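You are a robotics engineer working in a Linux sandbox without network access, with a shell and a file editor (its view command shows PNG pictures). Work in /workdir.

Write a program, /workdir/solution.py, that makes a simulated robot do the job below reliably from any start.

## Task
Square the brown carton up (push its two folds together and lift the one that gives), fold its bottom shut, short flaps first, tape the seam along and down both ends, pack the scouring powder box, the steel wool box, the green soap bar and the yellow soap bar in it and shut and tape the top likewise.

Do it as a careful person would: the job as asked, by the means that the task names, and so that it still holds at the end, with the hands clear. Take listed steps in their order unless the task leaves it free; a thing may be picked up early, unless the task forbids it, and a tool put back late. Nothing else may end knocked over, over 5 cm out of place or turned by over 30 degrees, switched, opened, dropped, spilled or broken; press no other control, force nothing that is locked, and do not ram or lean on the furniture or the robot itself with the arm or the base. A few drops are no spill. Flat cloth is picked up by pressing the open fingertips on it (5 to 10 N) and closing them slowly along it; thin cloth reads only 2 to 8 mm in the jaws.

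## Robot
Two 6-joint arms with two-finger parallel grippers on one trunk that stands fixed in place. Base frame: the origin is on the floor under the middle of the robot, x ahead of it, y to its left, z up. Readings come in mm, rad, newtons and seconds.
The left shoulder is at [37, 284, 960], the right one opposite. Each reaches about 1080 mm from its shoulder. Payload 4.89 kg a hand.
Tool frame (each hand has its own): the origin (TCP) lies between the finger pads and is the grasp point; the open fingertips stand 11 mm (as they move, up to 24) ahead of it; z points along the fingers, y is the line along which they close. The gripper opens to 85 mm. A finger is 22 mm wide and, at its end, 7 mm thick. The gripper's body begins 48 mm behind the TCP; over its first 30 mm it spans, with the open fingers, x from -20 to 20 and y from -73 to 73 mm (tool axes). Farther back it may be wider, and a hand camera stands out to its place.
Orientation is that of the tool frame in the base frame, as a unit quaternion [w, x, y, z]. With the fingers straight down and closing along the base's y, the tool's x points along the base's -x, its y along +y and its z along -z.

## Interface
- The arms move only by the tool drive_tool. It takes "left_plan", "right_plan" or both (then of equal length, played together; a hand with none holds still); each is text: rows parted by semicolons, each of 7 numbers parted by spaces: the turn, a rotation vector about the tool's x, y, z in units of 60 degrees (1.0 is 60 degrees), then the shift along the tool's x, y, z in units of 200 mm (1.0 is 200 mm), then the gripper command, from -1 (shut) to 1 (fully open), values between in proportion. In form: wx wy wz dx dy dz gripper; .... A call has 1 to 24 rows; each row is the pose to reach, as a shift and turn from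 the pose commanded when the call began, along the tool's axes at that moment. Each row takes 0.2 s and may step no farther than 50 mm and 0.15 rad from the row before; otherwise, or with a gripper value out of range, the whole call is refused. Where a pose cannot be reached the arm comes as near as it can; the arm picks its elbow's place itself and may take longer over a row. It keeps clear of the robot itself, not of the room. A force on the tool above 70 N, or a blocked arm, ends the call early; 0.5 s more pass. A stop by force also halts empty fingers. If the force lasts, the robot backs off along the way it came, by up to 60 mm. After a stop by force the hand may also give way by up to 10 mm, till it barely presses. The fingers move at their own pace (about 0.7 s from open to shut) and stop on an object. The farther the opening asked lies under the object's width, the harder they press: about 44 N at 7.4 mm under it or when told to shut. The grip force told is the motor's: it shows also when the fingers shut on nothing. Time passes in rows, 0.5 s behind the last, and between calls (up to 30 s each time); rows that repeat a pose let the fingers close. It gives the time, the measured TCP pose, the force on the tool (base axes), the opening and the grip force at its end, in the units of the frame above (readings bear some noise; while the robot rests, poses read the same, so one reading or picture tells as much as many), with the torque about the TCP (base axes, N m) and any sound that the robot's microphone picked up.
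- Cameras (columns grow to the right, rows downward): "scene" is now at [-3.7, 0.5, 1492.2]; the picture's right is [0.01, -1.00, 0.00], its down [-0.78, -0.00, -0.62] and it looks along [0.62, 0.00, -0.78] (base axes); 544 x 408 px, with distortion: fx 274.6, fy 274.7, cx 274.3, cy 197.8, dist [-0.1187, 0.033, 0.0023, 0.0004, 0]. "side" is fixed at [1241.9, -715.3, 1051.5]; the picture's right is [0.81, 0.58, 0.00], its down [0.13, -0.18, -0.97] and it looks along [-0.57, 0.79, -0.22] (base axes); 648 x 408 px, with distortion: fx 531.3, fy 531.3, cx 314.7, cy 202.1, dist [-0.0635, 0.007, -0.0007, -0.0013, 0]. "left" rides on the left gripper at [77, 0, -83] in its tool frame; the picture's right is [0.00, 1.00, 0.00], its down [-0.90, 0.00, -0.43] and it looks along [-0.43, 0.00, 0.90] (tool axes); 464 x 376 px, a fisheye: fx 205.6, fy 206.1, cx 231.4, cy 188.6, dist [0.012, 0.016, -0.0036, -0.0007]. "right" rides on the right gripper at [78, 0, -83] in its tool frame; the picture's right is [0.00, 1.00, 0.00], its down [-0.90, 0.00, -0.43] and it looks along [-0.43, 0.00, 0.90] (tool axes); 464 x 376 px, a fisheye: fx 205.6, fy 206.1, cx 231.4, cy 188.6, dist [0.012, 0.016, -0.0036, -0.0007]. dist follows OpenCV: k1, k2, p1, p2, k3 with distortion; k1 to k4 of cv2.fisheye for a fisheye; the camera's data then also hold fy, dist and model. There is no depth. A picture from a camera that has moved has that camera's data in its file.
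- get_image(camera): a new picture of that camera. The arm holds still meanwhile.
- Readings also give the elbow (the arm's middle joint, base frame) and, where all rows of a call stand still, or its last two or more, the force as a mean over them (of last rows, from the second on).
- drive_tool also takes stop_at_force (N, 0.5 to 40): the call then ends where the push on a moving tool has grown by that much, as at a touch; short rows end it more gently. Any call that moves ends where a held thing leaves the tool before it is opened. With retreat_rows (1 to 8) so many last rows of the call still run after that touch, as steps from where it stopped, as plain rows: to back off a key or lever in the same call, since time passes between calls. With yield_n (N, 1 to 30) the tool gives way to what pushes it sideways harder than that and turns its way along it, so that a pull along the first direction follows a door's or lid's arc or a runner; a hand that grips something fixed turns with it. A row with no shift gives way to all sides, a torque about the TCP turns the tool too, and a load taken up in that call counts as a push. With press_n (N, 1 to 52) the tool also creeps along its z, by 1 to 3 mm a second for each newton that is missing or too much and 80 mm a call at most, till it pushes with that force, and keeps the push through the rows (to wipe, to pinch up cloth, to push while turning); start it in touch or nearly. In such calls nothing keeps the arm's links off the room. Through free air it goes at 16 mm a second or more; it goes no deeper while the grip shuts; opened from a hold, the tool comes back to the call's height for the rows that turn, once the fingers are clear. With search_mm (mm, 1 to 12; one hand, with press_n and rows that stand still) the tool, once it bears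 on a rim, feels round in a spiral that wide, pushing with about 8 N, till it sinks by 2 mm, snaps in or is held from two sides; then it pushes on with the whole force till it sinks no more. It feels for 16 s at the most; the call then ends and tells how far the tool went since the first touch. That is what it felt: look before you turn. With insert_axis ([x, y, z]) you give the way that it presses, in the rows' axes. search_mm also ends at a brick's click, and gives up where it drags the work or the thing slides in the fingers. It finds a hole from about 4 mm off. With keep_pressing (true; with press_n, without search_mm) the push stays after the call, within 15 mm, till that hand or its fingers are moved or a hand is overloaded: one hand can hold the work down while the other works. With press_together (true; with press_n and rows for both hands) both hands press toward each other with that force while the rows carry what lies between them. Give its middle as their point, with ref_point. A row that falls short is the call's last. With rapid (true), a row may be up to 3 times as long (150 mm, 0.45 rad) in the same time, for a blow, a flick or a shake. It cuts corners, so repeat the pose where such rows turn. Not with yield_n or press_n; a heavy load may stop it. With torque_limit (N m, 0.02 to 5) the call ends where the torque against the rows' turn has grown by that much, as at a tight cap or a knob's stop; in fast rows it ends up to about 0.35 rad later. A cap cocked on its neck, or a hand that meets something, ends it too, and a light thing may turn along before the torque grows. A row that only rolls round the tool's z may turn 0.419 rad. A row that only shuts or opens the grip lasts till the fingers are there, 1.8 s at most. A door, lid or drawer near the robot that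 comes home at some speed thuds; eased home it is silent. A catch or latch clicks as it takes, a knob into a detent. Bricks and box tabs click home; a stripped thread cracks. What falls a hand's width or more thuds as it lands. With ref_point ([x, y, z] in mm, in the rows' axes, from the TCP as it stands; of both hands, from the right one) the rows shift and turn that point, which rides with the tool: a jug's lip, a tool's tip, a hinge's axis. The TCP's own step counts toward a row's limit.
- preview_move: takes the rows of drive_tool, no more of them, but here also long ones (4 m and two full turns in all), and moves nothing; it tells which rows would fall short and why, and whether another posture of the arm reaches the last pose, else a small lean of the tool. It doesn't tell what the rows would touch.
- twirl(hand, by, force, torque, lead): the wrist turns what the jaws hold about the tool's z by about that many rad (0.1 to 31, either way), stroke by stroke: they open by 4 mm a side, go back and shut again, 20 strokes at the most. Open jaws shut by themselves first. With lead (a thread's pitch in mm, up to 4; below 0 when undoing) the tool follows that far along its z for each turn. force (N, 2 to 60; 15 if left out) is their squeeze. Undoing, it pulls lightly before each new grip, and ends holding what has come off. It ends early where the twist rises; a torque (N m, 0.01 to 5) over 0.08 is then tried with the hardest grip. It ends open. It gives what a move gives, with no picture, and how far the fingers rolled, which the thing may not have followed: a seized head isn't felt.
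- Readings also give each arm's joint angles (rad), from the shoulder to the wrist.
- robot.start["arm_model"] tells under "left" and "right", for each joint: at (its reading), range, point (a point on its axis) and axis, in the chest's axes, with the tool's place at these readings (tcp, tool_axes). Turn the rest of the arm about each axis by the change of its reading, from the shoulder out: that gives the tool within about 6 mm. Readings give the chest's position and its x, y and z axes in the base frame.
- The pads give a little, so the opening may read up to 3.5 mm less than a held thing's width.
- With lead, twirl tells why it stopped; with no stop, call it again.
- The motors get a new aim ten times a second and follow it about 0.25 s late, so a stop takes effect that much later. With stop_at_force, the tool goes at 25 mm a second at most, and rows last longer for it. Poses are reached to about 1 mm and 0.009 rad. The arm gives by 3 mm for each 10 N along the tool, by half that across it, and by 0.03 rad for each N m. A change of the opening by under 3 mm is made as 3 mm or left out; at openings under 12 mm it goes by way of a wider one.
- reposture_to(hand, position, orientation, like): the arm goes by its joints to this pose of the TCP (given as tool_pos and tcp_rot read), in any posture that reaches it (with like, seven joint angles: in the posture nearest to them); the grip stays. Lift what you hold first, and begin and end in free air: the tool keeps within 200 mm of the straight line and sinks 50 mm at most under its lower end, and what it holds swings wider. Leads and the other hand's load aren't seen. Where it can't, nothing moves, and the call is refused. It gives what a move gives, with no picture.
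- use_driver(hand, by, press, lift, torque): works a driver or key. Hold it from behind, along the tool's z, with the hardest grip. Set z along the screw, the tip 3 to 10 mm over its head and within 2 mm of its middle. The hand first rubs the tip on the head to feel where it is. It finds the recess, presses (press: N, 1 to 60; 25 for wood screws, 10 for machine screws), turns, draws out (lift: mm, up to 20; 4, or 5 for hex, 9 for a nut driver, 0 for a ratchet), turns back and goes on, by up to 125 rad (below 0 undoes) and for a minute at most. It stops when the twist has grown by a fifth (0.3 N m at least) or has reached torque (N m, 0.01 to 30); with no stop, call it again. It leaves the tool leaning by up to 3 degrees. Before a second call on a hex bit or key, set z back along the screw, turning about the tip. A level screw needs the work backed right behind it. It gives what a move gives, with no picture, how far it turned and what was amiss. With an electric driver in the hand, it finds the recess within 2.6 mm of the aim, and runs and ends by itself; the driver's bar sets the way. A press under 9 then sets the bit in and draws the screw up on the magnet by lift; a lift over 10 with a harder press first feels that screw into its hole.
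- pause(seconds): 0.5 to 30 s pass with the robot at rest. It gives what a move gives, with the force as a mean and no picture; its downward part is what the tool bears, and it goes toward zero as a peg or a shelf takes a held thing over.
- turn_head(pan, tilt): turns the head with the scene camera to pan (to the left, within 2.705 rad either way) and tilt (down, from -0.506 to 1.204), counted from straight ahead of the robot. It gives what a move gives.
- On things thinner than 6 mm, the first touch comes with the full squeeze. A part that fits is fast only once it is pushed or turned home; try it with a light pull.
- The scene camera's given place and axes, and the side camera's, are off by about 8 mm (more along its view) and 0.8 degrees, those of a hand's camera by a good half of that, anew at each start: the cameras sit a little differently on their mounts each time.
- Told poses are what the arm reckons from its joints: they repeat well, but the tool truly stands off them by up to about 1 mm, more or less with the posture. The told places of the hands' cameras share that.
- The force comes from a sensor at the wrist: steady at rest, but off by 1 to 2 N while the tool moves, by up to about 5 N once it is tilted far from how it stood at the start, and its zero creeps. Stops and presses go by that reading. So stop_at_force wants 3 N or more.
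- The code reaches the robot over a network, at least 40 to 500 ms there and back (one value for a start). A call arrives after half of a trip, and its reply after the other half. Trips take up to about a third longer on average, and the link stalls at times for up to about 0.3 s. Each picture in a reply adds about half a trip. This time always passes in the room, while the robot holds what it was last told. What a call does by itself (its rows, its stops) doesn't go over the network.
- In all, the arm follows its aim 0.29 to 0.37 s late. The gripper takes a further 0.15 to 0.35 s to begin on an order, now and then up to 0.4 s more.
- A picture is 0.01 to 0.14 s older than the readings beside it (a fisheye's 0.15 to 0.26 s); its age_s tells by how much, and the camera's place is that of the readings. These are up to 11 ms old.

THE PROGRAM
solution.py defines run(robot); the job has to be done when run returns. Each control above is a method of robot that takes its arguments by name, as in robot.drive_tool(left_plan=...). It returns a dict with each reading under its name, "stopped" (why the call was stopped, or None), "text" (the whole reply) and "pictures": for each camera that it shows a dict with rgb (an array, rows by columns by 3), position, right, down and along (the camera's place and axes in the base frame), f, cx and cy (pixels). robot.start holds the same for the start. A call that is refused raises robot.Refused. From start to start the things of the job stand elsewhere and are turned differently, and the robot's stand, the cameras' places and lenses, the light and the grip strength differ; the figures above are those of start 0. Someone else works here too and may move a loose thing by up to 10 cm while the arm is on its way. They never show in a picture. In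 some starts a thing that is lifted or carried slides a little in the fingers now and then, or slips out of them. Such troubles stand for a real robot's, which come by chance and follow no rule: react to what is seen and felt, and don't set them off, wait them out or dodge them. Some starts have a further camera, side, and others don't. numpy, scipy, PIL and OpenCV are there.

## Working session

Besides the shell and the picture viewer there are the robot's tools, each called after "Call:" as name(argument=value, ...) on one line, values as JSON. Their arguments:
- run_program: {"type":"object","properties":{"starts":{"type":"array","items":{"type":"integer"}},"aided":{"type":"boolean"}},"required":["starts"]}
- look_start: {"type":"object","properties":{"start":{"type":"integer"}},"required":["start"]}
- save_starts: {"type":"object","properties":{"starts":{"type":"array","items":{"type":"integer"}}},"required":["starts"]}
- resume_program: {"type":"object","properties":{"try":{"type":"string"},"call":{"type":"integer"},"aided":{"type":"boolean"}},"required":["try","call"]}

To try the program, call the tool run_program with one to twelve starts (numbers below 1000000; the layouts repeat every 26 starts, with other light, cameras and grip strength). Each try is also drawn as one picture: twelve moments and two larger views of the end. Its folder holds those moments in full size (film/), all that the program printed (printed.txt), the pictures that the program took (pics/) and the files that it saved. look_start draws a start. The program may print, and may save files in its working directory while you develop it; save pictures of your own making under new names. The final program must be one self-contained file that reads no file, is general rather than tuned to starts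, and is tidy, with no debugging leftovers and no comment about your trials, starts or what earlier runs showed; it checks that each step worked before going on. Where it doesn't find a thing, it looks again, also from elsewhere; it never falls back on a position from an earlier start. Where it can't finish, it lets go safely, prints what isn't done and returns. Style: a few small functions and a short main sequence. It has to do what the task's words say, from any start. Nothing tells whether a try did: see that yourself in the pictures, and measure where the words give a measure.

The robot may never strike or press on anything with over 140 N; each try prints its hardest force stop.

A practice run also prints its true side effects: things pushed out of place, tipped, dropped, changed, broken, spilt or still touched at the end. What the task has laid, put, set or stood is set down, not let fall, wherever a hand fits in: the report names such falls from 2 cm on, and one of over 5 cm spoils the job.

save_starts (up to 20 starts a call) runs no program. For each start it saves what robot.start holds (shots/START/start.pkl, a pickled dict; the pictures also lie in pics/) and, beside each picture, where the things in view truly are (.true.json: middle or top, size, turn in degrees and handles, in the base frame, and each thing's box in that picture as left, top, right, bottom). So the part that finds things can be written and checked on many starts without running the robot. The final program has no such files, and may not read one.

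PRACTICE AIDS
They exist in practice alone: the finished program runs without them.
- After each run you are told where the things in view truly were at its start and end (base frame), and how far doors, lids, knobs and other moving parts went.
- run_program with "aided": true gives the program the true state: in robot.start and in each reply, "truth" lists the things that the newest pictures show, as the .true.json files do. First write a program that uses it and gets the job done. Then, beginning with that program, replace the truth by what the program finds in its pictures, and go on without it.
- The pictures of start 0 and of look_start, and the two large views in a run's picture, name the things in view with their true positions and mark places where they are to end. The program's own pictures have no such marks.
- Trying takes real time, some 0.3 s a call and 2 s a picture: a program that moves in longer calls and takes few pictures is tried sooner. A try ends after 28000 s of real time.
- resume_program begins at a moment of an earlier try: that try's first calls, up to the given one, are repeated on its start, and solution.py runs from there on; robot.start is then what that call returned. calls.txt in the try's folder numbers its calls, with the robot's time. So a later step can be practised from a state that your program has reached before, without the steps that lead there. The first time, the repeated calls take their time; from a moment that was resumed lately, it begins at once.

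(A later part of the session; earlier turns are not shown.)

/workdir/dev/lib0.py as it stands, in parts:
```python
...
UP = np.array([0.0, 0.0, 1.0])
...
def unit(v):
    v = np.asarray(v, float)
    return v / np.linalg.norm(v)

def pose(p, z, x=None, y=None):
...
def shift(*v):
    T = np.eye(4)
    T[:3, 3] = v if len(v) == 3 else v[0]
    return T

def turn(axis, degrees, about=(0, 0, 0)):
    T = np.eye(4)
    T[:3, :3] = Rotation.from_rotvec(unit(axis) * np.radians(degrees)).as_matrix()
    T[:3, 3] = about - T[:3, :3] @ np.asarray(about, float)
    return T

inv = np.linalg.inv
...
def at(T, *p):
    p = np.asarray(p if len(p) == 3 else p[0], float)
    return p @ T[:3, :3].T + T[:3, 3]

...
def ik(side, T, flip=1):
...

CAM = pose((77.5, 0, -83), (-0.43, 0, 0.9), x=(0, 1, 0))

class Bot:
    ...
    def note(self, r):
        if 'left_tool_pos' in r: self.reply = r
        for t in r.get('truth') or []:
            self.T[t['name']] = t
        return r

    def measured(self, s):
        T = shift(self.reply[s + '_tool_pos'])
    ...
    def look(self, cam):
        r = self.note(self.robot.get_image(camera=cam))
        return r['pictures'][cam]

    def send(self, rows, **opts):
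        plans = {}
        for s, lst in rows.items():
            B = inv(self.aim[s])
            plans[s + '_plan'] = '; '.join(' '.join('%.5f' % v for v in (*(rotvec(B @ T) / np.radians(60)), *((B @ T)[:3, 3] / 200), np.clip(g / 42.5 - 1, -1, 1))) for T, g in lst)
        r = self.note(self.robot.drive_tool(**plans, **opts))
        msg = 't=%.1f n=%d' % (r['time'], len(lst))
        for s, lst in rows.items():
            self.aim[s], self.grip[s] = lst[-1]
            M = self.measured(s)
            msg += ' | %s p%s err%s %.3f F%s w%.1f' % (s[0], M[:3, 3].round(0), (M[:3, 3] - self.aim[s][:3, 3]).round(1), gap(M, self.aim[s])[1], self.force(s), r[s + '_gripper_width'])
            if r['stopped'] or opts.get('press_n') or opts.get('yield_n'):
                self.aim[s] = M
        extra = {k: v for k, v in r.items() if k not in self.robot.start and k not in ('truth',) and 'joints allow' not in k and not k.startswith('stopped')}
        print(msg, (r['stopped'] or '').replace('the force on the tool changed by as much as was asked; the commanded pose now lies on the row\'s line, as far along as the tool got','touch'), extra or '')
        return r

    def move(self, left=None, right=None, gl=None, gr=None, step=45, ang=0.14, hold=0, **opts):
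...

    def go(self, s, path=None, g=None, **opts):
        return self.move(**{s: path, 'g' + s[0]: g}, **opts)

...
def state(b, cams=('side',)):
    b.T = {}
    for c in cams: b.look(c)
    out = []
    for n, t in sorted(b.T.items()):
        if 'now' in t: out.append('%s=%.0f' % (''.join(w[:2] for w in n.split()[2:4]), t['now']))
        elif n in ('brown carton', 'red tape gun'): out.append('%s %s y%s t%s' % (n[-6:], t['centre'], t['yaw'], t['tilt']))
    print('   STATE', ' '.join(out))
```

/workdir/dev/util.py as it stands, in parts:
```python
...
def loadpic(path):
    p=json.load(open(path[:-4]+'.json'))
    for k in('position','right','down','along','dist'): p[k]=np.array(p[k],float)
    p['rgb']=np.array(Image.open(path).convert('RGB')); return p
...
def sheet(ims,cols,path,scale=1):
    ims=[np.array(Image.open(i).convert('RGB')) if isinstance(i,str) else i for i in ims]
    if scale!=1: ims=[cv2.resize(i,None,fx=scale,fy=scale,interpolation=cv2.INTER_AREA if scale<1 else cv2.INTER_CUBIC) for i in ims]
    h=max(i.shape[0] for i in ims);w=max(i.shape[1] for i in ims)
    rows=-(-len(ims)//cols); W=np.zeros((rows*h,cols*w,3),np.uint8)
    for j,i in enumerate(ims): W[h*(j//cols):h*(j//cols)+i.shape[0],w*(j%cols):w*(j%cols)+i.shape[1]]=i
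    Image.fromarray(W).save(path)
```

Call:
resume_program(try="005_start10", call=10, aided=true)

```text
start 10: the program ran to its end; ended at 50 s after 20 calls; force stops 0; side effects: goods tray was pushed out of place; carton left is still touched; picture: runs/006_start10/film.png
truly, at the start (base frame, mm): brown carton middle [706.0, -158.0, 749.0], turned -83.0 degrees; scouring powder box middle [884.0, 152.0, 770.0], turned -92.0 degrees; brown carton inside top [662.0, -164.0, 826.0], turned -83.0 degrees; steel wool box middle [882.0, 52.0, 769.0], turned -88.0 degrees; green soap bar middle [760.0, 154.0, 766.0], turned -89.0 degrees; yellow soap bar middle [758.0, 54.0, 766.0], turned -94.0 degrees; brown carton back bottom flap middle [636.0, -318.0, 758.0], turned to 0.0 degrees (shut 90.0, open 0.0); brown carton right bottom flap middle [644.0, -352.0, 752.0], turned to -0.0 degrees (shut 90.0, open 0.0); brown carton back wall middle [724.0, -307.0, 758.0], turned to 178.0 degrees (shut 90.0, open 0.0); brown carton front bottom flap middle [618.0, -169.0, 749.0], turned to 0.0 degrees (shut 90.0, open 0.0); brown carton left bottom flap middle [618.0, -134.0, 755.0], turned to 0.0 degrees (shut 90.0, open 0.0); brown carton back top flap middle [813.0, -296.0, 758.0], turned to 0.0 degrees (shut 90.0, open 0.0); brown carton left wall middle [702.0, -123.0, 755.0], turned to 2.0 degrees (shut 90.0, open 0.0); red tape gun middle [817.0, -515.0, 776.0], turned 3.0 degrees; brown carton left top flap middle [786.0, -113.0, 755.0], turned to 0.0 degrees (shut 90.0, open 0.0)
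truly, at the end (base frame, mm): brown carton middle [700.0, -55.0, 749.0], turned -84.0 degrees; scouring powder box middle [885.0, 217.0, 770.0], turned -94.0 degrees; brown carton inside top [655.0, -59.0, 826.0], turned -84.0 degrees; steel wool box middle [881.0, 117.0, 769.0], turned -89.0 degrees; green soap bar middle [761.0, 222.0, 766.0], turned -90.0 degrees; yellow soap bar middle [757.0, 122.0, 766.0], turned -95.0 degrees; brown carton left wall middle [696.0, -20.0, 755.0], turned to 2.0 degrees (shut 90.0, open 0.0); brown carton left bottom flap middle [612.0, -28.0, 756.0], turned to -1.0 degrees (shut 90.0, open 0.0); brown carton front bottom flap middle [611.0, -64.0, 750.0], turned to 1.2 degrees (shut 90.0, open 0.0); brown carton left top flap middle [781.0, -12.0, 756.0], turned to -1.1 degrees (shut 90.0, open 0.0); brown carton front top flap middle [788.0, -46.0, 750.0], turned to 1.1 degrees (shut 90.0, open 0.0); brown carton right wall middle [718.0, -239.0, 752.0], turned to 2.0 degrees (shut 90.0, open 0.0); brown carton back wall middle [714.0, -204.0, 758.0], turned to 178.0 degrees (shut 90.0, open 0.0); red tape gun middle [817.0, -515.0, 776.0], turned 3.0 degrees; brown carton right top flap middle [802.0, -231.0, 752.0], turned to 0.1 degrees (shut 90.0, open 0.0); brown carton right bottom flap middle [633.0, -247.0, 752.0], turned to 0.1 degrees (shut 90.0, open 0.0)
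truly, parts that move: brown carton back bottom flap turns from 90 (shut) to 0 (open) degrees: 0 at the start, 0 to 0 on the way, 0 at the end; brown carton right bottom flap turns from 90 (shut) to 0 (open) degrees: -0 at the start, -0 to 0.1 on the way, 0.1 at the end; brown carton back wall turns from 90 (shut) to 0 (open) degrees: 178 at the start, 178 to 178 on the way, 178 at the end; brown carton front bottom flap turns from 90 (shut) to 0 (open) degrees: 0 at the start, 0 to 1.5 on the way, 1.2 at the end; brown carton left bottom flap turns from 90 (shut) to 0 (open) degrees: 0 at the start, -1.3 to 0 on the way, -1 at the end; brown carton back top flap turns from 90 (shut) to 0 (open) degrees: 0 at the start, 0 to 0.2 on the way, 0.2 at the end; brown carton left wall turns from 90 (shut) to 0 (open) degrees: 2 at the start, 2 to 2 on the way, 2 at the end; brown carton left top flap turns from 90 (shut) to 0 (open) degrees: 0 at the start, -1.4 to 1 on the way, -1.1 at the end
=-0 riwa=2 pe gun [817.0, -515.0, 776.0] y3.0 t0
t=25.1 n=6 | r p[ 738. -405.  792.] err[ 1.  -2.2 -0.2] 0.010 F[-0.2 -5.5  0.5] w41.1  {'left_mean force': [1.79, 5.93, 1.42], 'right_mean force': [-0.23, -5.65, 0.55]}
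   left F [1.7 6.1 1.3]
   STATE carton [706.0, -150.0, 752.0] y-83.0 t1 babo=0 bato=0 bawa=178 lebo=0 leto=0 lewa=2 ribo=-0 rito=-0 riwa=2 pe gun [817.0, -515.0, 776.0] y3.0 t0
t=28.0 n=6 | r p[ 738. -403.  807.] err[ 1.2 -3.4  0.2] 0.011 F[ 0.  -7.5  0.3] w41.4  {'left_mean force': [1.7, 8.04, 1.41], 'right_mean force': [-0.01, -7.63, 0.53]}
   left F [1.7 8.4 1.3]
   STATE carton [706.0, -149.0, 756.0] y-83.0 t4 babo=0 bato=0 bawa=178 frbo=0 lebo=0 leto=0 lewa=2 ribo=-0 rito=-0 riwa=2
t=30.9 n=6 | r p[ 737. -398.  825.] err[ 1.4 -5.8  0.7] 0.020 F[  1.3 -14.6   2. ] w42.5  {'left_mean force': [1.08, 13.55, 1.88], 'right_mean force': [0.96, -14.45, 2.15]}
   left F [ 1.1 13.5  1.8]
   STATE carton [706.0, -146.0, 762.0] y-83.0 t7 babo=0 bato=0 bawa=178 frbo=0 lebo=0 leto=0 lewa=2 ribo=-0 rito=-0 riwa=2
t=33.8 n=6 | r p[ 736. -384.  858.] err[  2.7 -13.4   4.2] 0.036 F[  3.1 -30.4   6.5] w45.1  {'left_mean force': [-1.34, 26.04, 6.49], 'right_mean force': [2.78, -30.03, 6.48]}
   left F [-1.3 26.6  6.6]
   STATE carton [706.0, -138.0, 771.0] y-83.0 t12 babo=0 bato=0 bawa=178 frbo=0 lebo=0 leto=0 lewa=2 ribo=-0 rito=-0 riwa=2
t=37.4 n=6 | r p[ 728. -331.  891.] err[ 0.9 -5.4  1.8] 0.012 F[ -0.9 -13.7   3.1] w42.2  {'left_mean force': [2.91, 8.05, 6.25], 'right_mean force': [-0.46, -15.34, 4.02]}
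   left F [3.  5.8 4. ]
   STATE carton [701.0, -89.0, 781.0] y-84.0 t17 babo=0 bawa=178 frbo=-0 frto=-1 lebo=0 leto=1 lewa=2 ribo=-0 rito=0 riwa=2
t=39.8 n=6 | r p[ 725. -289.  908.] err[  5.7 -27.6   0.3] 0.028 F[-0.6  0.1  0.5] w40.3 stopped in row 4 (left hand): the held thing left the tool; the commanded pose is now the measured one 
   left F [ 2.4  1.3 -1.4]
   STATE carton [700.0, -55.0, 749.0] y-84.0 t0 bato=0 bawa=178 frbo=1 frto=1 lebo=-1 leto=-1 lewa=2 ribo=0 rito=0 riwa=2
t=43.0 n=8 | r p[ 733. -379.  845.] err[-1.1 -0.4  0.2] 0.006 F[-0.8  0.   0.9] w40.3  {'left_mean force': [2.21, 1.31, 3.93], 'right_mean force': [-0.82, -0.07, 0.78]}
   STATE carton [700.0, -55.0, 749.0] y-84.0 t0 bawa=178 frbo=1 frto=1 lebo=-1 leto=-1 lewa=2 ribo=0 rito=0 riwa=2 pe gun [817.0, -515.0, 776.0] y3.0 t0
   STATE carton [700.0, -55.0, 749.0] y-84.0 t0 bawa=178 frbo=1 frto=1 lebo=-1 leto=-1 lewa=2 ribo=0 rito=0 riwa=2 pe gun [817.0, -515.0, 776.0] y3.0 t0
```

```bash
cd /workdir; sed -i "s/'%s=%.0f'/'%s=%.1f'/" dev/lib0.py; sed -i "s/and not k.startswith('stopped')/and not k.startswith('stopped') and 'mean force' not in k/" dev/lib0.py
cat > dev/e2.py <<'E'

def run(robot):
    b = Bot(robot)
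    F = shift(706, -158, 747) @ turn(Z, -83)
    def L(x, z): return F @ pose((x, 0, z), (0, 0, -1), x=(-1, 0, 0)) @ shift(11, 0, -21)
    def R(x, z): return F @ pose((x, 0, z), (0, 0, -1), x=(1, 0, 0)) @ shift(11, 0, -21)
    b.move(left=[shift(0,0,60)@b.aim['left'], L(-118, 60), L(-118, 1.5)], right=[shift(0,0,60)@b.aim['right'], R(275, 60), R(275, 1.5)], gl=40, gr=40)
    b.move(right=R(240, 1.5), stop_at_force=5, step=2)
    x0 = at(inv(F) @ b.aim['right'], -11, 0, 21)[0]; print(x0)
    for dx, dz in ((2,0),(4,2),(6,4),(8,6),(10,8),(12,10),(14,12)):
        b.move(right=R(x0-dx, 1.5+dz), hold=1)
        state(b)
    b.look('left'); b.look('right')
E
cat dev/lib0.py dev/e2.py > solution.py
```

```text
(no output)
```

Call:
resume_program(try="005_start10", call=1, aided=true)

```text
start 10: the program ran to its end; ended at 29 s after 19 calls; force stops 0; side effects: none; picture: runs/007_start10/film.png
truly, at the start (base frame, mm): brown carton middle [706.0, -158.0, 749.0], turned -83.0 degrees; scouring powder box middle [884.0, 152.0, 770.0], turned -92.0 degrees; brown carton inside top [662.0, -164.0, 826.0], turned -83.0 degrees; steel wool box middle [882.0, 52.0, 769.0], turned -88.0 degrees; green soap bar middle [760.0, 154.0, 766.0], turned -89.0 degrees; yellow soap bar middle [758.0, 54.0, 766.0], turned -94.0 degrees; brown carton back bottom flap middle [636.0, -318.0, 758.0], turned to 0.0 degrees (shut 90.0, open 0.0); brown carton right bottom flap middle [644.0, -352.0, 752.0], turned to -0.0 degrees (shut 90.0, open 0.0); brown carton back wall middle [724.0, -307.0, 758.0], turned to 178.0 degrees (shut 90.0, open 0.0); brown carton front bottom flap middle [618.0, -169.0, 749.0], turned to 0.0 degrees (shut 90.0, open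 0.0); brown carton left bottom flap middle [618.0, -134.0, 755.0], turned to 0.0 degrees (shut 90.0, open 0.0); brown carton back top flap middle [813.0, -296.0, 758.0], turned to 0.0 degrees (shut 90.0, open 0.0); brown carton left wall middle [702.0, -123.0, 755.0], turned to 2.0 degrees (shut 90.0, open 0.0); red tape gun middle [817.0, -515.0, 776.0], turned 3.0 degrees; brown carton left top flap middle [786.0, -113.0, 755.0], turned to 0.0 degrees (shut 90.0, open 0.0)
truly, at the end (base frame, mm): brown carton middle [706.0, -158.0, 749.0], turned -83.0 degrees; scouring powder box middle [884.0, 152.0, 770.0], turned -92.0 degrees; brown carton inside top [662.0, -164.0, 826.0], turned -83.0 degrees; steel wool box middle [882.0, 52.0, 769.0], turned -88.0 degrees; green soap bar middle [760.0, 154.0, 766.0], turned -89.0 degrees; yellow soap bar middle [758.0, 54.0, 766.0], turned -94.0 degrees; brown carton left wall middle [702.0, -123.0, 755.0], turned to 2.0 degrees (shut 90.0, open 0.0); brown carton right wall middle [729.0, -342.0, 752.0], turned to 2.0 degrees (shut 90.0, open 0.0); brown carton right top flap middle [813.0, -332.0, 752.0], turned to -0.0 degrees (shut 90.0, open 0.0); red tape gun middle [817.0, -515.0, 776.0], turned 3.0 degrees; brown carton left top flap middle [786.0, -113.0, 755.0], turned to 0.0 degrees (shut 90.0, open 0.0); brown carton left bottom flap middle [618.0, -134.0, 755.0], turned to 0.0 degrees (shut 90.0, open 0.0); brown carton back wall middle [724.0, -307.0, 758.0], turned to 178.0 degrees (shut 90.0, open 0.0); brown carton back top flap middle [813.0, -296.0, 758.0], turned to 0.0 degrees (shut 90.0, open 0.0); brown carton front top flap middle [794.0, -147.0, 749.0], turned to 0.0 degrees (shut 90.0, open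 0.0); brown carton front bottom flap middle [618.0, -169.0, 749.0], turned to 0.0 degrees (shut 90.0, open 0.0)
truly, parts that move: brown carton back bottom flap turns from 90 (shut) to 0 (open) degrees: 0 at the start, 0 to 0 on the way, 0 at the end; brown carton right bottom flap turns from 90 (shut) to 0 (open) degrees: -0 at the start, -0 to -0 on the way, -0 at the end; brown carton back wall turns from 90 (shut) to 0 (open) degrees: 178 at the start, 178 to 178 on the way, 178 at the end; brown carton front bottom flap turns from 90 (shut) to 0 (open) degrees: 0 at the start, 0 to 0 on the way, 0 at the end; brown carton left bottom flap turns from 90 (shut) to 0 (open) degrees: 0 at the start, 0 to 0 on the way, 0 at the end; brown carton back top flap turns from 90 (shut) to 0 (open) degrees: 0 at the start, 0 to 0 on the way, 0 at the end; brown carton left wall turns from 90 (shut) to 0 (open) degrees: 2 at the start, 2 to 2 on the way, 2 at the end; brown carton left top flap turns from 90 (shut) to 0 (open) degrees: 0 at the start, 0 to 0 on the way, 0 at the end
 n=24 | l p[691. -32. 886.] err[ 0.3 -1.8 54.4] 2.142 F[ 2.1  0.9 -0.5] w40.3 | r p[ 740. -433.  893.] err[-0.9  8.4 60.6] 1.099 F[-0.8 -0.6  1. ] w40.0  {'left hand out of reach, approached as far as the arm can': 'row 9 (row 9: joint 6 at its end (1 is at the shoulder); short by 2.0 mm and 0.105 rad)'}
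t=8.0 n=3 | l p[692. -31. 886.] err[  1.6  -1.3 116.4] 2.280 F[ 2.6  0.5 -0.6] w40.3 | r p[ 739. -431.  890.] err[ -2.   10.9 120.2] 1.102 F[-0.6 -0.4  0.9] w40.0  {'left hand out of reach, approached as far as the arm can': 'row 1 (row 1: joint 6 at its end (1 is at the shoulder); short by 4.0 mm and 0.14 rad)'}
t=12.7 n=18 | r p[ 766. -410.  893.] err[ 29.   -3.2 123.7] 1.102 F[-0.7 -0.6  0.5] w40.0  
240.00000000000003
t=14.1 n=2 | r p[ 768. -409.  894.] err[ 31.5  -3.5 124.8] 1.102 F[-0.5 -0.4  0.5] w40.0  
   STATE carton [706.0, -158.0, 749.0] y-83.0 t0 babo=0.0 bato=0.0 bawa=178.0 frbo=0.0 lebo=0.0 leto=0.0 lewa=2.0 ribo=-0.0 pe gun [817.0, -515.0, 776.0] y3.0 t0
t=16.2 n=2 | r p[ 769. -408.  896.] err[ 33.3  -5.3 124.5] 1.102 F[-0.3 -0.3  0.2] w40.0  
   STATE carton [706.0, -158.0, 749.0] y-83.0 t0 babo=0.0 bato=0.0 bawa=178.0 frbo=0.0 lebo=0.0 leto=0.0 lewa=2.0 ribo=-0.0 pe gun [817.0, -515.0, 776.0] y3.0 t0
t=18.4 n=2 | r p[ 771. -408.  898.] err[ 35.5  -6.8 124.7] 1.102 F[-0.5 -0.3  0.2] w40.0  
   STATE carton [706.0, -158.0, 749.0] y-83.0 t0 babo=0.0 bato=0.0 bawa=178.0 frbo=0.0 lebo=0.0 leto=0.0 lewa=2.0 ribo=-0.0 pe gun [817.0, -515.0, 776.0] y3.0 t0
t=20.5 n=2 | r p[ 774. -408.  900.] err[ 38.  -9. 125.] 1.102 F[-0.4 -0.6  0.3] w40.0  
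   STATE carton [706.0, -158.0, 749.0] y-83.0 t0 babo=0.0 bato=0.0 bawa=178.0 frbo=0.0 lebo=0.0 leto=0.0 lewa=2.0 ribo=-0.0 pe gun [817.0, -515.0, 776.0] y3.0 t0
t=22.6 n=2 | r p[ 775. -407.  902.] err[ 39.9 -10.2 124.9] 1.102 F[-0.8 -0.1  0.3] w40.0  
   STATE carton [706.0, -158.0, 749.0] y-83.0 t0 babo=0.0 bato=0.0 bawa=178.0 frbo=0.0 lebo=0.0 leto=0.0 lewa=2.0 ribo=-0.0 pe gun [817.0, -515.0, 776.0] y3.0 t0
t=24.7 n=2 | r p[ 777. -407.  904.] err[ 42.3 -11.5 125. ] 1.102 F[-0.4  0.   0.5] w40.0  
   STATE carton [706.0, -158.0, 749.0] y-83.0 t0 babo=0.0 bato=0.0 bawa=178.0 frbo=0.0 lebo=0.0 leto=0.0 lewa=2.0 ribo=-0.0 pe gun [817.0, -515.0, 776.0] y3.0 t0
t=26.8 n=2 | r p[ 779. -407.  906.] err[ 44.3 -13.7 124.9] 1.102 F[-0.3 -0.4  0.7] w40.0  
   STATE carton [706.0, -158.0, 749.0] y-83.0 t0 babo=0.0 bato=0.0 bawa=178.0 frbo=0.0 lebo=0.0 leto=0.0 lewa=2.0 ribo=-0.0 pe gun [817.0, -515.0, 776.0] y3.0 t0
```

```bash
cd /workdir; python3 - <<'E'
s=open('dev/lib0.py').read()
s=s.replace("CAM = pose","""def fk(side, q):
    e, n = np.array([np.cos(q[0]), np.sin(q[0]), 0]), np.array([-np.sin(q[0]), np.cos(q[0]), 0])
    out = lambda t: np.sin(t) * e + np.cos(t) * UP
    a = out(q[1] + q[3] - q[4] + np.pi / 2)
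    z = np.cross(n, a) * np.sin(q[5]) + n * np.cos(q[5])
    x = -a * np.cos(q[6]) + np.cross(z, -a) * np.sin(q[6])
    p = (60, -420, 960) + 425 * out(q[1]) + 392 * out(q[1] + q[3]) + 134 * n + 100 * a + 242 * z
    m = np.array([1, -1 if side == 'left' else 1, 1])
    return pose(p * m, z * m, x=x * m)

CAM = pose""")
s=s.replace("    def go(self,","""    def transit(self, left=None, right=None, lift=60, **opts):
        paths = {}
        for s, T in (('left', left), ('right', right)):
            if T is None: continue
            flip = np.sign(self.reply[s + '_joint angles'][5])
            qa, qb = ik(s, shift(0, 0, lift) @ self.aim[s], flip), ik(s, shift(0, 0, lift) @ T, flip)
            assert qa is not None and qb is not None, 'unreachable'
            paths[s] = [fk(s, qa + (qb - qa) * t) for t in np.linspace(0, 1, 7)] + [T]
        return self.move(**paths, **opts)

    def go(self,""")
s=s.replace("        return r\n\n    def move","        assert not any('out of reach' in k for k in r), 'reach'\n        return r\n\n    def move")
s=s.replace("elif n in ('brown carton', 'red tape gun')","elif n in SHOW").replace("if 'now' in t:","if 'now' in t and abs(t['now']) > 0.05:")
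s+="\nSHOW = ['brown carton']\n"
open('dev/lib0.py','w').write(s)
s=open('dev/e2.py').read()
s=s.replace("b.move(left=[shift(0,0,60)@b.aim['left'], L(-118, 60), L(-118, 1.5)], right=[shift(0,0,60)@b.aim['right'], R(275, 60), R(275, 1.5)], gl=40, gr=40)","b.transit(left=L(-118, 1.5), right=R(275, 1.5), gl=40, gr=40)")
open('dev/e2.py','w').write(s)
E
cat dev/lib0.py dev/e2.py > solution.py
```

```text
(no output)
```

Call:
resume_program(try="005_start10", call=1, aided=true)

```text
start 10: the program ran to its end; ended at 32 s after 19 calls; force stops 0; side effects: carton is still touched; carton right is still touched; carton back is still touched; carton left is still touched; picture: runs/008_start10/film.png
truly, at the start (base frame, mm): brown carton middle [706.0, -158.0, 749.0], turned -83.0 degrees; scouring powder box middle [884.0, 152.0, 770.0], turned -92.0 degrees; brown carton inside top [662.0, -164.0, 826.0], turned -83.0 degrees; steel wool box middle [882.0, 52.0, 769.0], turned -88.0 degrees; green soap bar middle [760.0, 154.0, 766.0], turned -89.0 degrees; yellow soap bar middle [758.0, 54.0, 766.0], turned -94.0 degrees; brown carton back bottom flap middle [636.0, -318.0, 758.0], turned to 0.0 degrees (shut 90.0, open 0.0); brown carton right bottom flap middle [644.0, -352.0, 752.0], turned to -0.0 degrees (shut 90.0, open 0.0); brown carton back wall middle [724.0, -307.0, 758.0], turned to 178.0 degrees (shut 90.0, open 0.0); brown carton front bottom flap middle [618.0, -169.0, 749.0], turned to 0.0 degrees (shut 90.0, open 0.0); brown carton left bottom flap middle [618.0, -134.0, 755.0], turned to 0.0 degrees (shut 90.0, open 0.0); brown carton back top flap middle [813.0, -296.0, 758.0], turned to 0.0 degrees (shut 90.0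, open 0.0); brown carton left wall middle [702.0, -123.0, 755.0], turned to 2.0 degrees (shut 90.0, open 0.0); red tape gun middle [817.0, -515.0, 776.0], turned 3.0 degrees; brown carton left top flap middle [786.0, -113.0, 755.0], turned to 0.0 degrees (shut 90.0, open 0.0)
truly, at the end (base frame, mm): brown carton middle [704.0, -142.0, 753.0], turned -83.0 degrees; scouring powder box middle [884.0, 152.0, 770.0], turned -92.0 degrees; brown carton inside top [659.0, -144.0, 829.0], turned -83.0 degrees; steel wool box middle [882.0, 52.0, 769.0], turned -88.0 degrees; green soap bar middle [760.0, 154.0, 766.0], turned -89.0 degrees; yellow soap bar middle [758.0, 54.0, 766.0], turned -94.0 degrees; brown carton left wall middle [699.0, -107.0, 758.0], turned to 2.0 degrees (shut 90.0, open 0.0); brown carton right wall middle [726.0, -325.0, 761.0], turned to 2.0 degrees (shut 90.0, open 0.0); brown carton left top flap middle [784.0, -96.0, 758.0], turned to 0.0 degrees (shut 90.0, open 0.0); brown carton back wall middle [722.0, -290.0, 767.0], turned to 178.0 degrees (shut 90.0, open 0.0); brown carton left bottom flap middle [615.0, -117.0, 758.0], turned to 0.0 degrees (shut 90.0, open 0.0); brown carton right top flap middle [810.0, -315.0, 761.0], turned to -0.0 degrees (shut 90.0, open 0.0); brown carton right bottom flap middle [642.0, -335.0, 761.0], turned to -0.0 degrees (shut 90.0, open 0.0); red tape gun middle [817.0, -515.0, 776.0], turned 3.0 degrees; brown carton front top flap middle [792.0, -131.0, 753.0], turned to 0.0 degrees (shut 90.0, open 0.0); brown carton back top flap middle [810.0, -279.0, 767.0], turned to 0.0 degrees (shut 90.0, open 0.0)
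truly, parts that move: brown carton back bottom flap turns from 90 (shut) to 0 (open) degrees: 0 at the start, 0 to 0 on the way, 0 at the end; brown carton right bottom flap turns from 90 (shut) to 0 (open) degrees: -0 at the start, -0 to -0 on the way, -0 at the end; brown carton back wall turns from 90 (shut) to 0 (open) degrees: 178 at the start, 178 to 178 on the way, 178 at the end; brown carton front bottom flap turns from 90 (shut) to 0 (open) degrees: 0 at the start, 0 to 0 on the way, 0 at the end; brown carton left bottom flap turns from 90 (shut) to 0 (open) degrees: 0 at the start, 0 to 0 on the way, 0 at the end; brown carton back top flap turns from 90 (shut) to 0 (open) degrees: 0 at the start, 0 to 0 on the way, 0 at the end; brown carton left wall turns from 90 (shut) to 0 (open) degrees: 2 at the start, 2 to 2 on the way, 2 at the end; brown carton left top flap turns from 90 (shut) to 0 (open) degrees: 0 at the start, 0 to 0 on the way, 0 at the end
t=9.8 n=24 | l p[692. -32. 832.] err[0.1 0.1 0.5] 0.004 F[ 0.3  0.6 -0.8] w40.3 | r p[ 740. -439.  833.] err[-0.   0.8  0.2] 0.006 F[ 0.  -0.1  0.4] w40.0  
t=11.7 n=4 | l p[690. -30. 770.] err[0.1 0.2 0.3] 0.007 F[ 0.6  0.  -0.6] w40.3 | r p[ 741. -441.  770.] err[0.2 0.8 0.4] 0.004 F[-0.1  0.   0.2] w40.0  
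t=15.8 n=18 | r p[ 738. -417.  770.] err[ 1.8 -9.6  0.5] 0.004 F[ 0.2 -1.1 -0.3] w40.0 stopped in row 16 (right hand): touch 
249.75176052069523
t=17.3 n=2 | r p[ 738. -416.  770.] err[ 0.4 -1.3  0.4] 0.005 F[ 0.8 -4.   1. ] w40.0  
   STATE carton [704.0, -148.0, 749.0] y-83.0 t0 bawa=178.0 lewa=2.0
t=19.3 n=2 | r p[ 737. -415.  771.] err[-0.1 -2.4 -0.6] 0.006 F[ 0.8 -6.1 -0.5] w40.0  
   STATE carton [704.0, -147.0, 749.0] y-83.0 t0 bawa=178.0 lewa=2.0
t=21.4 n=2 | r p[ 737. -414.  774.] err[-0.3 -3.2  0. ] 0.009 F[ 1.4 -8.7 -0.2] w40.0  
   STATE carton [704.0, -146.0, 750.0] y-83.0 t0 bawa=178.0 lewa=2.0
t=23.5 n=2 | r p[ 737. -413.  776.] err[ 0.2 -3.9  0.6] 0.012 F[  1.9 -11.6  -0.5] w40.0  
   STATE carton [704.0, -145.0, 751.0] y-83.0 t1 bawa=178.0 lewa=2.0
t=25.6 n=2 | r p[ 738. -412.  778.] err[ 0.9 -5.1  0.4] 0.014 F[  2.3 -14.   -0.6] w40.0  
   STATE carton [704.0, -144.0, 751.0] y-83.0 t1 bawa=178.0 lewa=2.0
t=27.7 n=2 | r p[ 737. -411.  780.] err[ 0.8 -5.9  0.1] 0.016 F[  2.9 -17.1  -0.2] w40.0  
   STATE carton [704.0, -143.0, 752.0] y-83.0 t1 bawa=178.0 lewa=2.0
t=29.8 n=2 | r p[ 737. -410.  783.] err[ 0.8 -6.7  1.1] 0.017 F[  3.1 -19.5   0. ] w40.0  
   STATE carton [704.0, -142.0, 753.0] y-83.0 t2 bawa=178.0 lewa=2.0
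```

```bash
cd /workdir; cat > dev/e2.py <<'E'

def run(robot):
    b = Bot(robot)
    F = shift(706, -158, 747) @ turn(Z, -83)
    def L(x, z, t=0): return F @ turn(Y, -t, (x,0,z)) @ pose((x, 0, z), (0, 0, -1), x=(-1, 0, 0)) @ shift(11, 0, -21)
    def R(x, z, t=0): return F @ turn(Y, t, (x,0,z)) @ pose((x, 0, z), (0, 0, -1), x=(1, 0, 0)) @ shift(11, 0, -21)
    x0 = 249.75
    b.aim = {'left': L(-118,1.5), 'right': R(x0-14, 13.5)}
    def opened():
        state(b); return b.T['brown carton back wall']['now'] < 177
    for dx in (20,26,32,38):
        b.move(right=R(x0-dx, 13.5), hold=1)
        if opened(): return
    b.move(right=R(x0, 3), step=10)
    b.move(left=L(-122,2.5,10), right=R(x0+5, 10.5, 10))
    b.move(right=R(200, 10.5,10), stop_at_force=5, step=2.5)
    x0 = at(inv(F) @ b.aim['right'], -11, 0, 21)[0]; print(x0)
    b.look('left'); b.look('right')
    for dx in (6,12,18,24,30,36):
        b.move(right=R(x0-dx, 10.5+dx/8, 10), hold=1)
        if opened(): return
E
cat dev/lib0.py dev/e2.py > solution.py; python3 - <<'E'
import sys; sys.path.insert(0,'/workdir/dev')
from util import *
a=[loadpic(sorted(glob.glob(f'runs/008_start10/pics/*{s}.png'))[-1])['rgb'][130:280,130:330] for s in('left','right')]
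sheet(a,2,'tmp/a.png',3.5)
E
```

```text
(no output)
```

View /workdir/tmp/a.png

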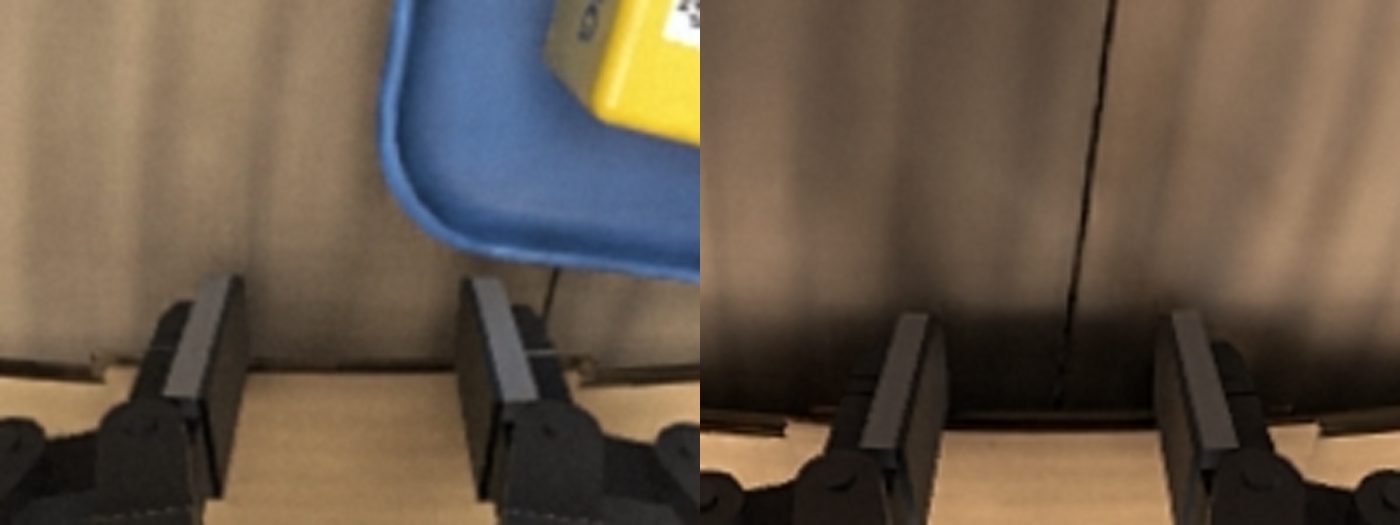

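Call:
resume_program(try="008_start10", call=19, aided=true)

```text
start 10: the program ran to its end; ended at 33 s after 2 calls; force stops 0; side effects: carton is still touched; carton right is still touched; carton back is still touched; carton left is still touched; picture: runs/009_start10/film.png
truly, at the start (base frame, mm): brown carton middle [706.0, -158.0, 749.0], turned -83.0 degrees; scouring powder box middle [884.0, 152.0, 770.0], turned -92.0 degrees; brown carton inside top [662.0, -164.0, 826.0], turned -83.0 degrees; steel wool box middle [882.0, 52.0, 769.0], turned -88.0 degrees; green soap bar middle [760.0, 154.0, 766.0], turned -89.0 degrees; yellow soap bar middle [758.0, 54.0, 766.0], turned -94.0 degrees; brown carton back bottom flap middle [636.0, -318.0, 758.0], turned to 0.0 degrees (shut 90.0, open 0.0); brown carton right bottom flap middle [644.0, -352.0, 752.0], turned to -0.0 degrees (shut 90.0, open 0.0); brown carton back wall middle [724.0, -307.0, 758.0], turned to 178.0 degrees (shut 90.0, open 0.0); brown carton front bottom flap middle [618.0, -169.0, 749.0], turned to 0.0 degrees (shut 90.0, open 0.0); brown carton left bottom flap middle [618.0, -134.0, 755.0], turned to 0.0 degrees (shut 90.0, open 0.0); brown carton back top flap middle [813.0, -296.0, 758.0], turned to 0.0 degrees (shut 90.0, open 0.0); brown carton left wall middle [702.0, -123.0, 755.0], turned to 2.0 degrees (shut 90.0, open 0.0); red tape gun middle [817.0, -515.0, 776.0], turned 3.0 degrees; brown carton left top flap middle [786.0, -113.0, 755.0], turned to 0.0 degrees (shut 90.0, open 0.0)
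truly, at the end (base frame, mm): brown carton middle [704.0, -140.0, 749.0], turned -83.0 degrees; scouring powder box middle [884.0, 152.0, 770.0], turned -92.0 degrees; brown carton inside top [660.0, -145.0, 826.0], turned -83.0 degrees; steel wool box middle [882.0, 52.0, 769.0], turned -88.0 degrees; green soap bar middle [760.0, 154.0, 766.0], turned -89.0 degrees; yellow soap bar middle [758.0, 54.0, 766.0], turned -94.0 degrees; brown carton left wall middle [699.0, -104.0, 762.0], turned to 6.9 degrees (shut 90.0, open 0.0); brown carton right wall middle [726.0, -323.0, 758.0], turned to 6.9 degrees (shut 90.0, open 0.0); brown carton left top flap middle [784.0, -94.0, 762.0], turned to -0.0 degrees (shut 90.0, open 0.0); brown carton back wall middle [722.0, -287.0, 771.0], turned to 173.1 degrees (shut 90.0, open 0.0); brown carton left bottom flap middle [615.0, -114.0, 762.0], turned to -0.0 degrees (shut 90.0, open 0.0); brown carton right top flap middle [810.0, -313.0, 758.0], turned to -0.0 degrees (shut 90.0, open 0.0); brown carton right bottom flap middle [642.0, -333.0, 758.0], turned to -0.0 degrees (shut 90.0, open 0.0); red tape gun middle [817.0, -515.0, 776.0], turned 3.0 degrees; brown carton back top flap middle [810.0, -277.0, 771.0], turned to -0.0 degrees (shut 90.0, open 0.0); brown carton front top flap middle [792.0, -129.0, 749.0], turned to 0.0 degrees (shut 90.0, open 0.0)
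truly, parts that move: brown carton back bottom flap turns from 90 (shut) to 0 (open) degrees: 0 at the start, 0 to 0 on the way, -0 at the end; brown carton right bottom flap turns from 90 (shut) to 0 (open) degrees: -0 at the start, -0 to -0 on the way, -0 at the end; brown carton back wall turns from 90 (shut) to 0 (open) degrees: 178 at the start, 173.1 to 178 on the way, 173.1 at the end; brown carton front bottom flap turns from 90 (shut) to 0 (open) degrees: 0 at the start, 0 to 0 on the way, 0 at the end; brown carton left bottom flap turns from 90 (shut) to 0 (open) degrees: 0 at the start, 0 to 0 on the way, -0 at the end; brown carton back top flap turns from 90 (shut) to 0 (open) degrees: 0 at the start, 0 to 0 on the way, -0 at the end; brown carton left wall turns from 90 (shut) to 0 (open) degrees: 2 at the start, 2 to 6.9 on the way, 6.9 at the end; brown carton left top flap turns from 90 (shut) to 0 (open) degrees: 0 at the start, 0 to 0 on the way, -0 at the end
t=32.6 n=2 | r p[ 737. -407.  783.] err[  1.5 -10.    1.4] 0.023 F[  3.2 -26.1   1.8] w40.0  
   STATE carton [704.0, -140.0, 749.0] y-83.0 t0 bawa=173.1 lewa=6.9
```

```bash
cd /workdir
cat > dev/e2.py <<'E'

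def run(robot):
    b = Bot(robot)
    F = shift(706, -158, 747) @ turn(Z, -83)
    def L(t): return F @ turn(Y, -t, (-118-22,0,1.5)) @ pose((-118, 0, 1.5), (0, 0, -1), x=(-1, 0, 0)) @ shift(11, 0, -21)
    def L(t): return F @ shift(0,0,22*np.sin(np.radians(t))) @ turn(Y, -t, (-118,0,1.5)) @ pose((-118, 0, 1.5), (0, 0, -1), x=(-1, 0, 0)) @ shift(11, 0, -21)
    def R(x, z, t=0): return F @ turn(Y, t, (x,0,z)) @ pose((x, 0, z), (0, 0, -1), x=(1, 0, 0)) @ shift(11, 0, -21+10)
    b.aim = {'left': L(0), 'right': R(249.75-20, 23.5)}
    def arc(th):
        t = np.radians(th)
        c = np.array([220 + 150*np.cos(t), 150*np.sin(t)])
        u = unit(c)
        p = np.array([-119.5, 4.5]) + c + u * np.interp(th, [7, 12, 20, 40, 90], [-19, -12, -7, -2, 4])
        return R(p[0], p[1], -np.degrees(np.arctan2(u[1],u[0]))+3)
    last = 7
    for th in (12, 20, 35, 60, 90):
        ts = np.linspace(last, th, 5)[1:]
        b.move(right=[arc(t) for t in ts], left=[L(np.interp(t,[35,90],[0,30])) for t in ts], hold=2)
        last = th
        state(b)
    b.move(right=b.aim['right']@shift(60,0,-10), step=8)
    state(b)
    robot.pause(seconds=5)
    state(b)
E
cat dev/lib0.py dev/e2.py > solution.py; cat runs/009_start10/calls.txt | tail -3
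```

```text
19 30.9 s get_image
20 32.6 s drive_tool
21 33.0 s get_image
```

Call:
resume_program(try="009_start10", call=21, aided=true)

```text
start 10: the program ran to its end; ended at 58 s after 14 calls; force stops 0; side effects: none; picture: runs/010_start10/film.png
truly, at the start (base frame, mm): brown carton middle [706.0, -158.0, 749.0], turned -83.0 degrees; scouring powder box middle [884.0, 152.0, 770.0], turned -92.0 degrees; brown carton inside top [662.0, -164.0, 826.0], turned -83.0 degrees; steel wool box middle [882.0, 52.0, 769.0], turned -88.0 degrees; green soap bar middle [760.0, 154.0, 766.0], turned -89.0 degrees; yellow soap bar middle [758.0, 54.0, 766.0], turned -94.0 degrees; brown carton back bottom flap middle [636.0, -318.0, 758.0], turned to 0.0 degrees (shut 90.0, open 0.0); brown carton right bottom flap middle [644.0, -352.0, 752.0], turned to -0.0 degrees (shut 90.0, open 0.0); brown carton back wall middle [724.0, -307.0, 758.0], turned to 178.0 degrees (shut 90.0, open 0.0); brown carton front bottom flap middle [618.0, -169.0, 749.0], turned to 0.0 degrees (shut 90.0, open 0.0); brown carton left bottom flap middle [618.0, -134.0, 755.0], turned to 0.0 degrees (shut 90.0, open 0.0); brown carton back top flap middle [813.0, -296.0, 758.0], turned to 0.0 degrees (shut 90.0, open 0.0); brown carton left wall middle [702.0, -123.0, 755.0], turned to 2.0 degrees (shut 90.0, open 0.0); red tape gun middle [817.0, -515.0, 776.0], turned 3.0 degrees; brown carton left top flap middle [786.0, -113.0, 755.0], turned to 0.0 degrees (shut 90.0, open 0.0)
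truly, at the end (base frame, mm): brown carton middle [699.0, -160.0, 749.0], turned -86.0 degrees; scouring powder box middle [884.0, 152.0, 770.0], turned -92.0 degrees; brown carton inside top [654.0, -163.0, 826.0], turned -86.0 degrees; steel wool box middle [882.0, 52.0, 769.0], turned -88.0 degrees; green soap bar middle [760.0, 154.0, 766.0], turned -89.0 degrees; yellow soap bar middle [758.0, 54.0, 766.0], turned -94.0 degrees; brown carton left wall middle [695.0, -110.0, 796.0], turned to 35.5 degrees (shut 90.0, open 0.0); brown carton back wall middle [708.0, -281.0, 840.0], turned to 144.5 degrees (shut 90.0, open 0.0); brown carton left top flap middle [780.0, -104.0, 796.0], turned to 0.0 degrees (shut 90.0, open 0.0); brown carton left bottom flap middle [611.0, -116.0, 796.0], turned to 0.0 degrees (shut 90.0, open 0.0); brown carton back top flap middle [796.0, -275.0, 840.0], turned to 0.0 degrees (shut 90.0, open 0.0); brown carton back bottom flap middle [619.0, -287.0, 840.0], turned to 0.0 degrees (shut 90.0, open 0.0); brown carton front top flap middle [788.0, -153.0, 750.0], turned to 0.9 degrees (shut 90.0, open 0.0); brown carton front bottom flap middle [610.0, -166.0, 749.0], turned to 0.2 degrees (shut 90.0, open 0.0); blue tray middle [821.0, 103.0, 754.0], turned -91.0 degrees; brown carton right bottom flap middle [626.0, -337.0, 793.0], turned to -0.0 degrees (shut 90.0, open 0.0)
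truly, parts that move: brown carton back bottom flap turns from 90 (shut) to 0 (open) degrees: 0 at the start, 0 to 0 on the way, 0 at the end; brown carton right bottom flap turns from 90 (shut) to 0 (open) degrees: -0 at the start, -0 to -0 on the way, -0 at the end; brown carton back wall turns from 90 (shut) to 0 (open) degrees: 178 at the start, 88.2 to 178 on the way, 144.5 at the end; brown carton front bottom flap turns from 90 (shut) to 0 (open) degrees: 0 at the start, 0 to 0.2 on the way, 0.2 at the end; brown carton left bottom flap turns from 90 (shut) to 0 (open) degrees: 0 at the start, 0 to 0 on the way, 0 at the end; brown carton back top flap turns from 90 (shut) to 0 (open) degrees: 0 at the start, 0 to 0 on the way, 0 at the end; brown carton left wall turns from 90 (shut) to 0 (open) degrees: 2 at the start, 2 to 91.8 on the way, 35.5 at the end; brown carton left top flap turns from 90 (shut) to 0 (open) degrees: 0 at the start, 0 to 0 on the way, 0 at the end
t=35.5 n=6 | l p[691. -23. 770.] err[0.4 7.4 0.4] 0.012 F[-2.  16.4  1.3] w40.3 | r p[ 737. -408.  794.] err[ 1.  -5.9  1.3] 0.012 F[  2.1 -14.5   0.7] w40.0  
   STATE carton [704.0, -142.0, 749.0] y-83.0 t0 bawa=168.9 lewa=11.1 riwa=11.1
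t=38.4 n=6 | l p[691. -24. 770.] err[0.4 5.6 0.3] 0.009 F[-1.4 11.3  0.4] w40.3 | r p[ 736. -404.  815.] err[ 0.5 -3.8  1.3] 0.006 F[ 1.1 -9.4  0.3] w40.0  
   STATE carton [704.0, -145.0, 749.0] y-83.0 t0 bawa=160.9 lewa=19.1 riwa=19.1
t=41.3 n=6 | l p[690. -25. 769.] err[ 0.1  4.6 -0.1] 0.006 F[-0.6  8.4 -0.5] w40.3 | r p[ 734. -388.  851.] err[ 0.  -2.8  1.1] 0.003 F[ 1.5 -6.9  1.8] w40.0  
   STATE carton [704.0, -147.0, 749.0] y-83.0 t0 bawa=146.1 lewa=33.9 riwa=33.9
t=44.2 n=6 | l p[690. -22. 771.] err[ 0.3  3.6 -0.3] 0.006 F[ 1.   3.9 -2.9] w40.3 | r p[ 728. -340.  897.] err[ 0.1 -1.6  1.4] 0.003 F[ 1.6 -4.4  2.7] w40.0  
   STATE carton [704.0, -148.0, 752.0] y-83.0 t1 bawa=119.8 lewa=60.3 riwa=60.3
t=47.1 n=6 | l p[689. -19. 772.] err[0.  1.7 0.2] 0.007 F[ 1.8  2.7 -2.7] w40.3 | r p[ 719. -266.  920.] err[ 0.3 -1.1  1.5] 0.002 F[-0.4 -1.8  1.1] w40.0  
   STATE carton [704.0, -149.0, 755.0] y-83.0 t3 bawa=88.2 lewa=91.8 riwa=91.8
t=50.4 n=8 | r p[ 725. -311.  958.] err[-0.  -1.  -0.1] 0.003 F[ 0.3  0.7 -1.5] w40.0  
   STATE carton [699.0, -160.0, 749.0] y-86.0 t0 bawa=144.5 frbo=0.2 frto=0.9 lewa=35.5 riwa=35.5
   STATE carton [699.0, -160.0, 749.0] y-86.0 t0 bawa=144.5 frbo=0.2 frto=0.9 lewa=35.5 riwa=35.5
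```

```bash
cd /workdir; cat > dev/e2.py <<'E'

def run(robot):
    b = Bot(robot)
    F = shift(706, -158, 747) @ turn(Z, -83)
    def L(t): return F @ shift(0,0,22*np.sin(np.radians(t))) @ turn(Y, -t, (-118,0,1.5)) @ pose((-118, 0, 1.5), (0, 0, -1), x=(-1, 0, 0)) @ shift(11, 0, -21)
    def R(x, z, t=0): return F @ turn(Y, t, (x,0,z)) @ pose((x, 0, z), (0, 0, -1), x=(1, 0, 0)) @ shift(11, 0, -21+10)
    def arc(th):
        t = np.radians(th)
        c = np.array([220 + 150*np.cos(t), 150*np.sin(t)])
        u = unit(c)
        p = np.array([-119.5+max(0,th-90)/5, 4.5]) + c + u * np.interp(th, [7, 12, 20, 40, 90], [-19, -12, -7, -2, 4])
        return R(p[0], p[1]-np.interp(th,[40,90],[0,8]), -np.degrees(np.arctan2(u[1],u[0]))+3)
    last = 90
    def to(th):
        nonlocal last
        ts = np.linspace(last, th, int(abs(th-last)/3.5)+2)[1:]
        b.move(right=[arc(t) for t in ts], left=[L(np.interp(t,[90,120],[30,55])) for t in ts], hold=2)
        last = th
        state(b)
    to(75); to(25); to(90); robot.pause(seconds=20); to(25); to(90); to(120); to(30); to(90); to(120)
E
cat dev/lib0.py dev/e2.py > solution.py; cat runs/010_start10/calls.txt | tail -6
```

```text
30 47.1 s drive_tool
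31 47.5 s get_image
32 50.4 s drive_tool
33 50.8 s get_image
34 57.0 s pause
35 57.4 s get_image
```

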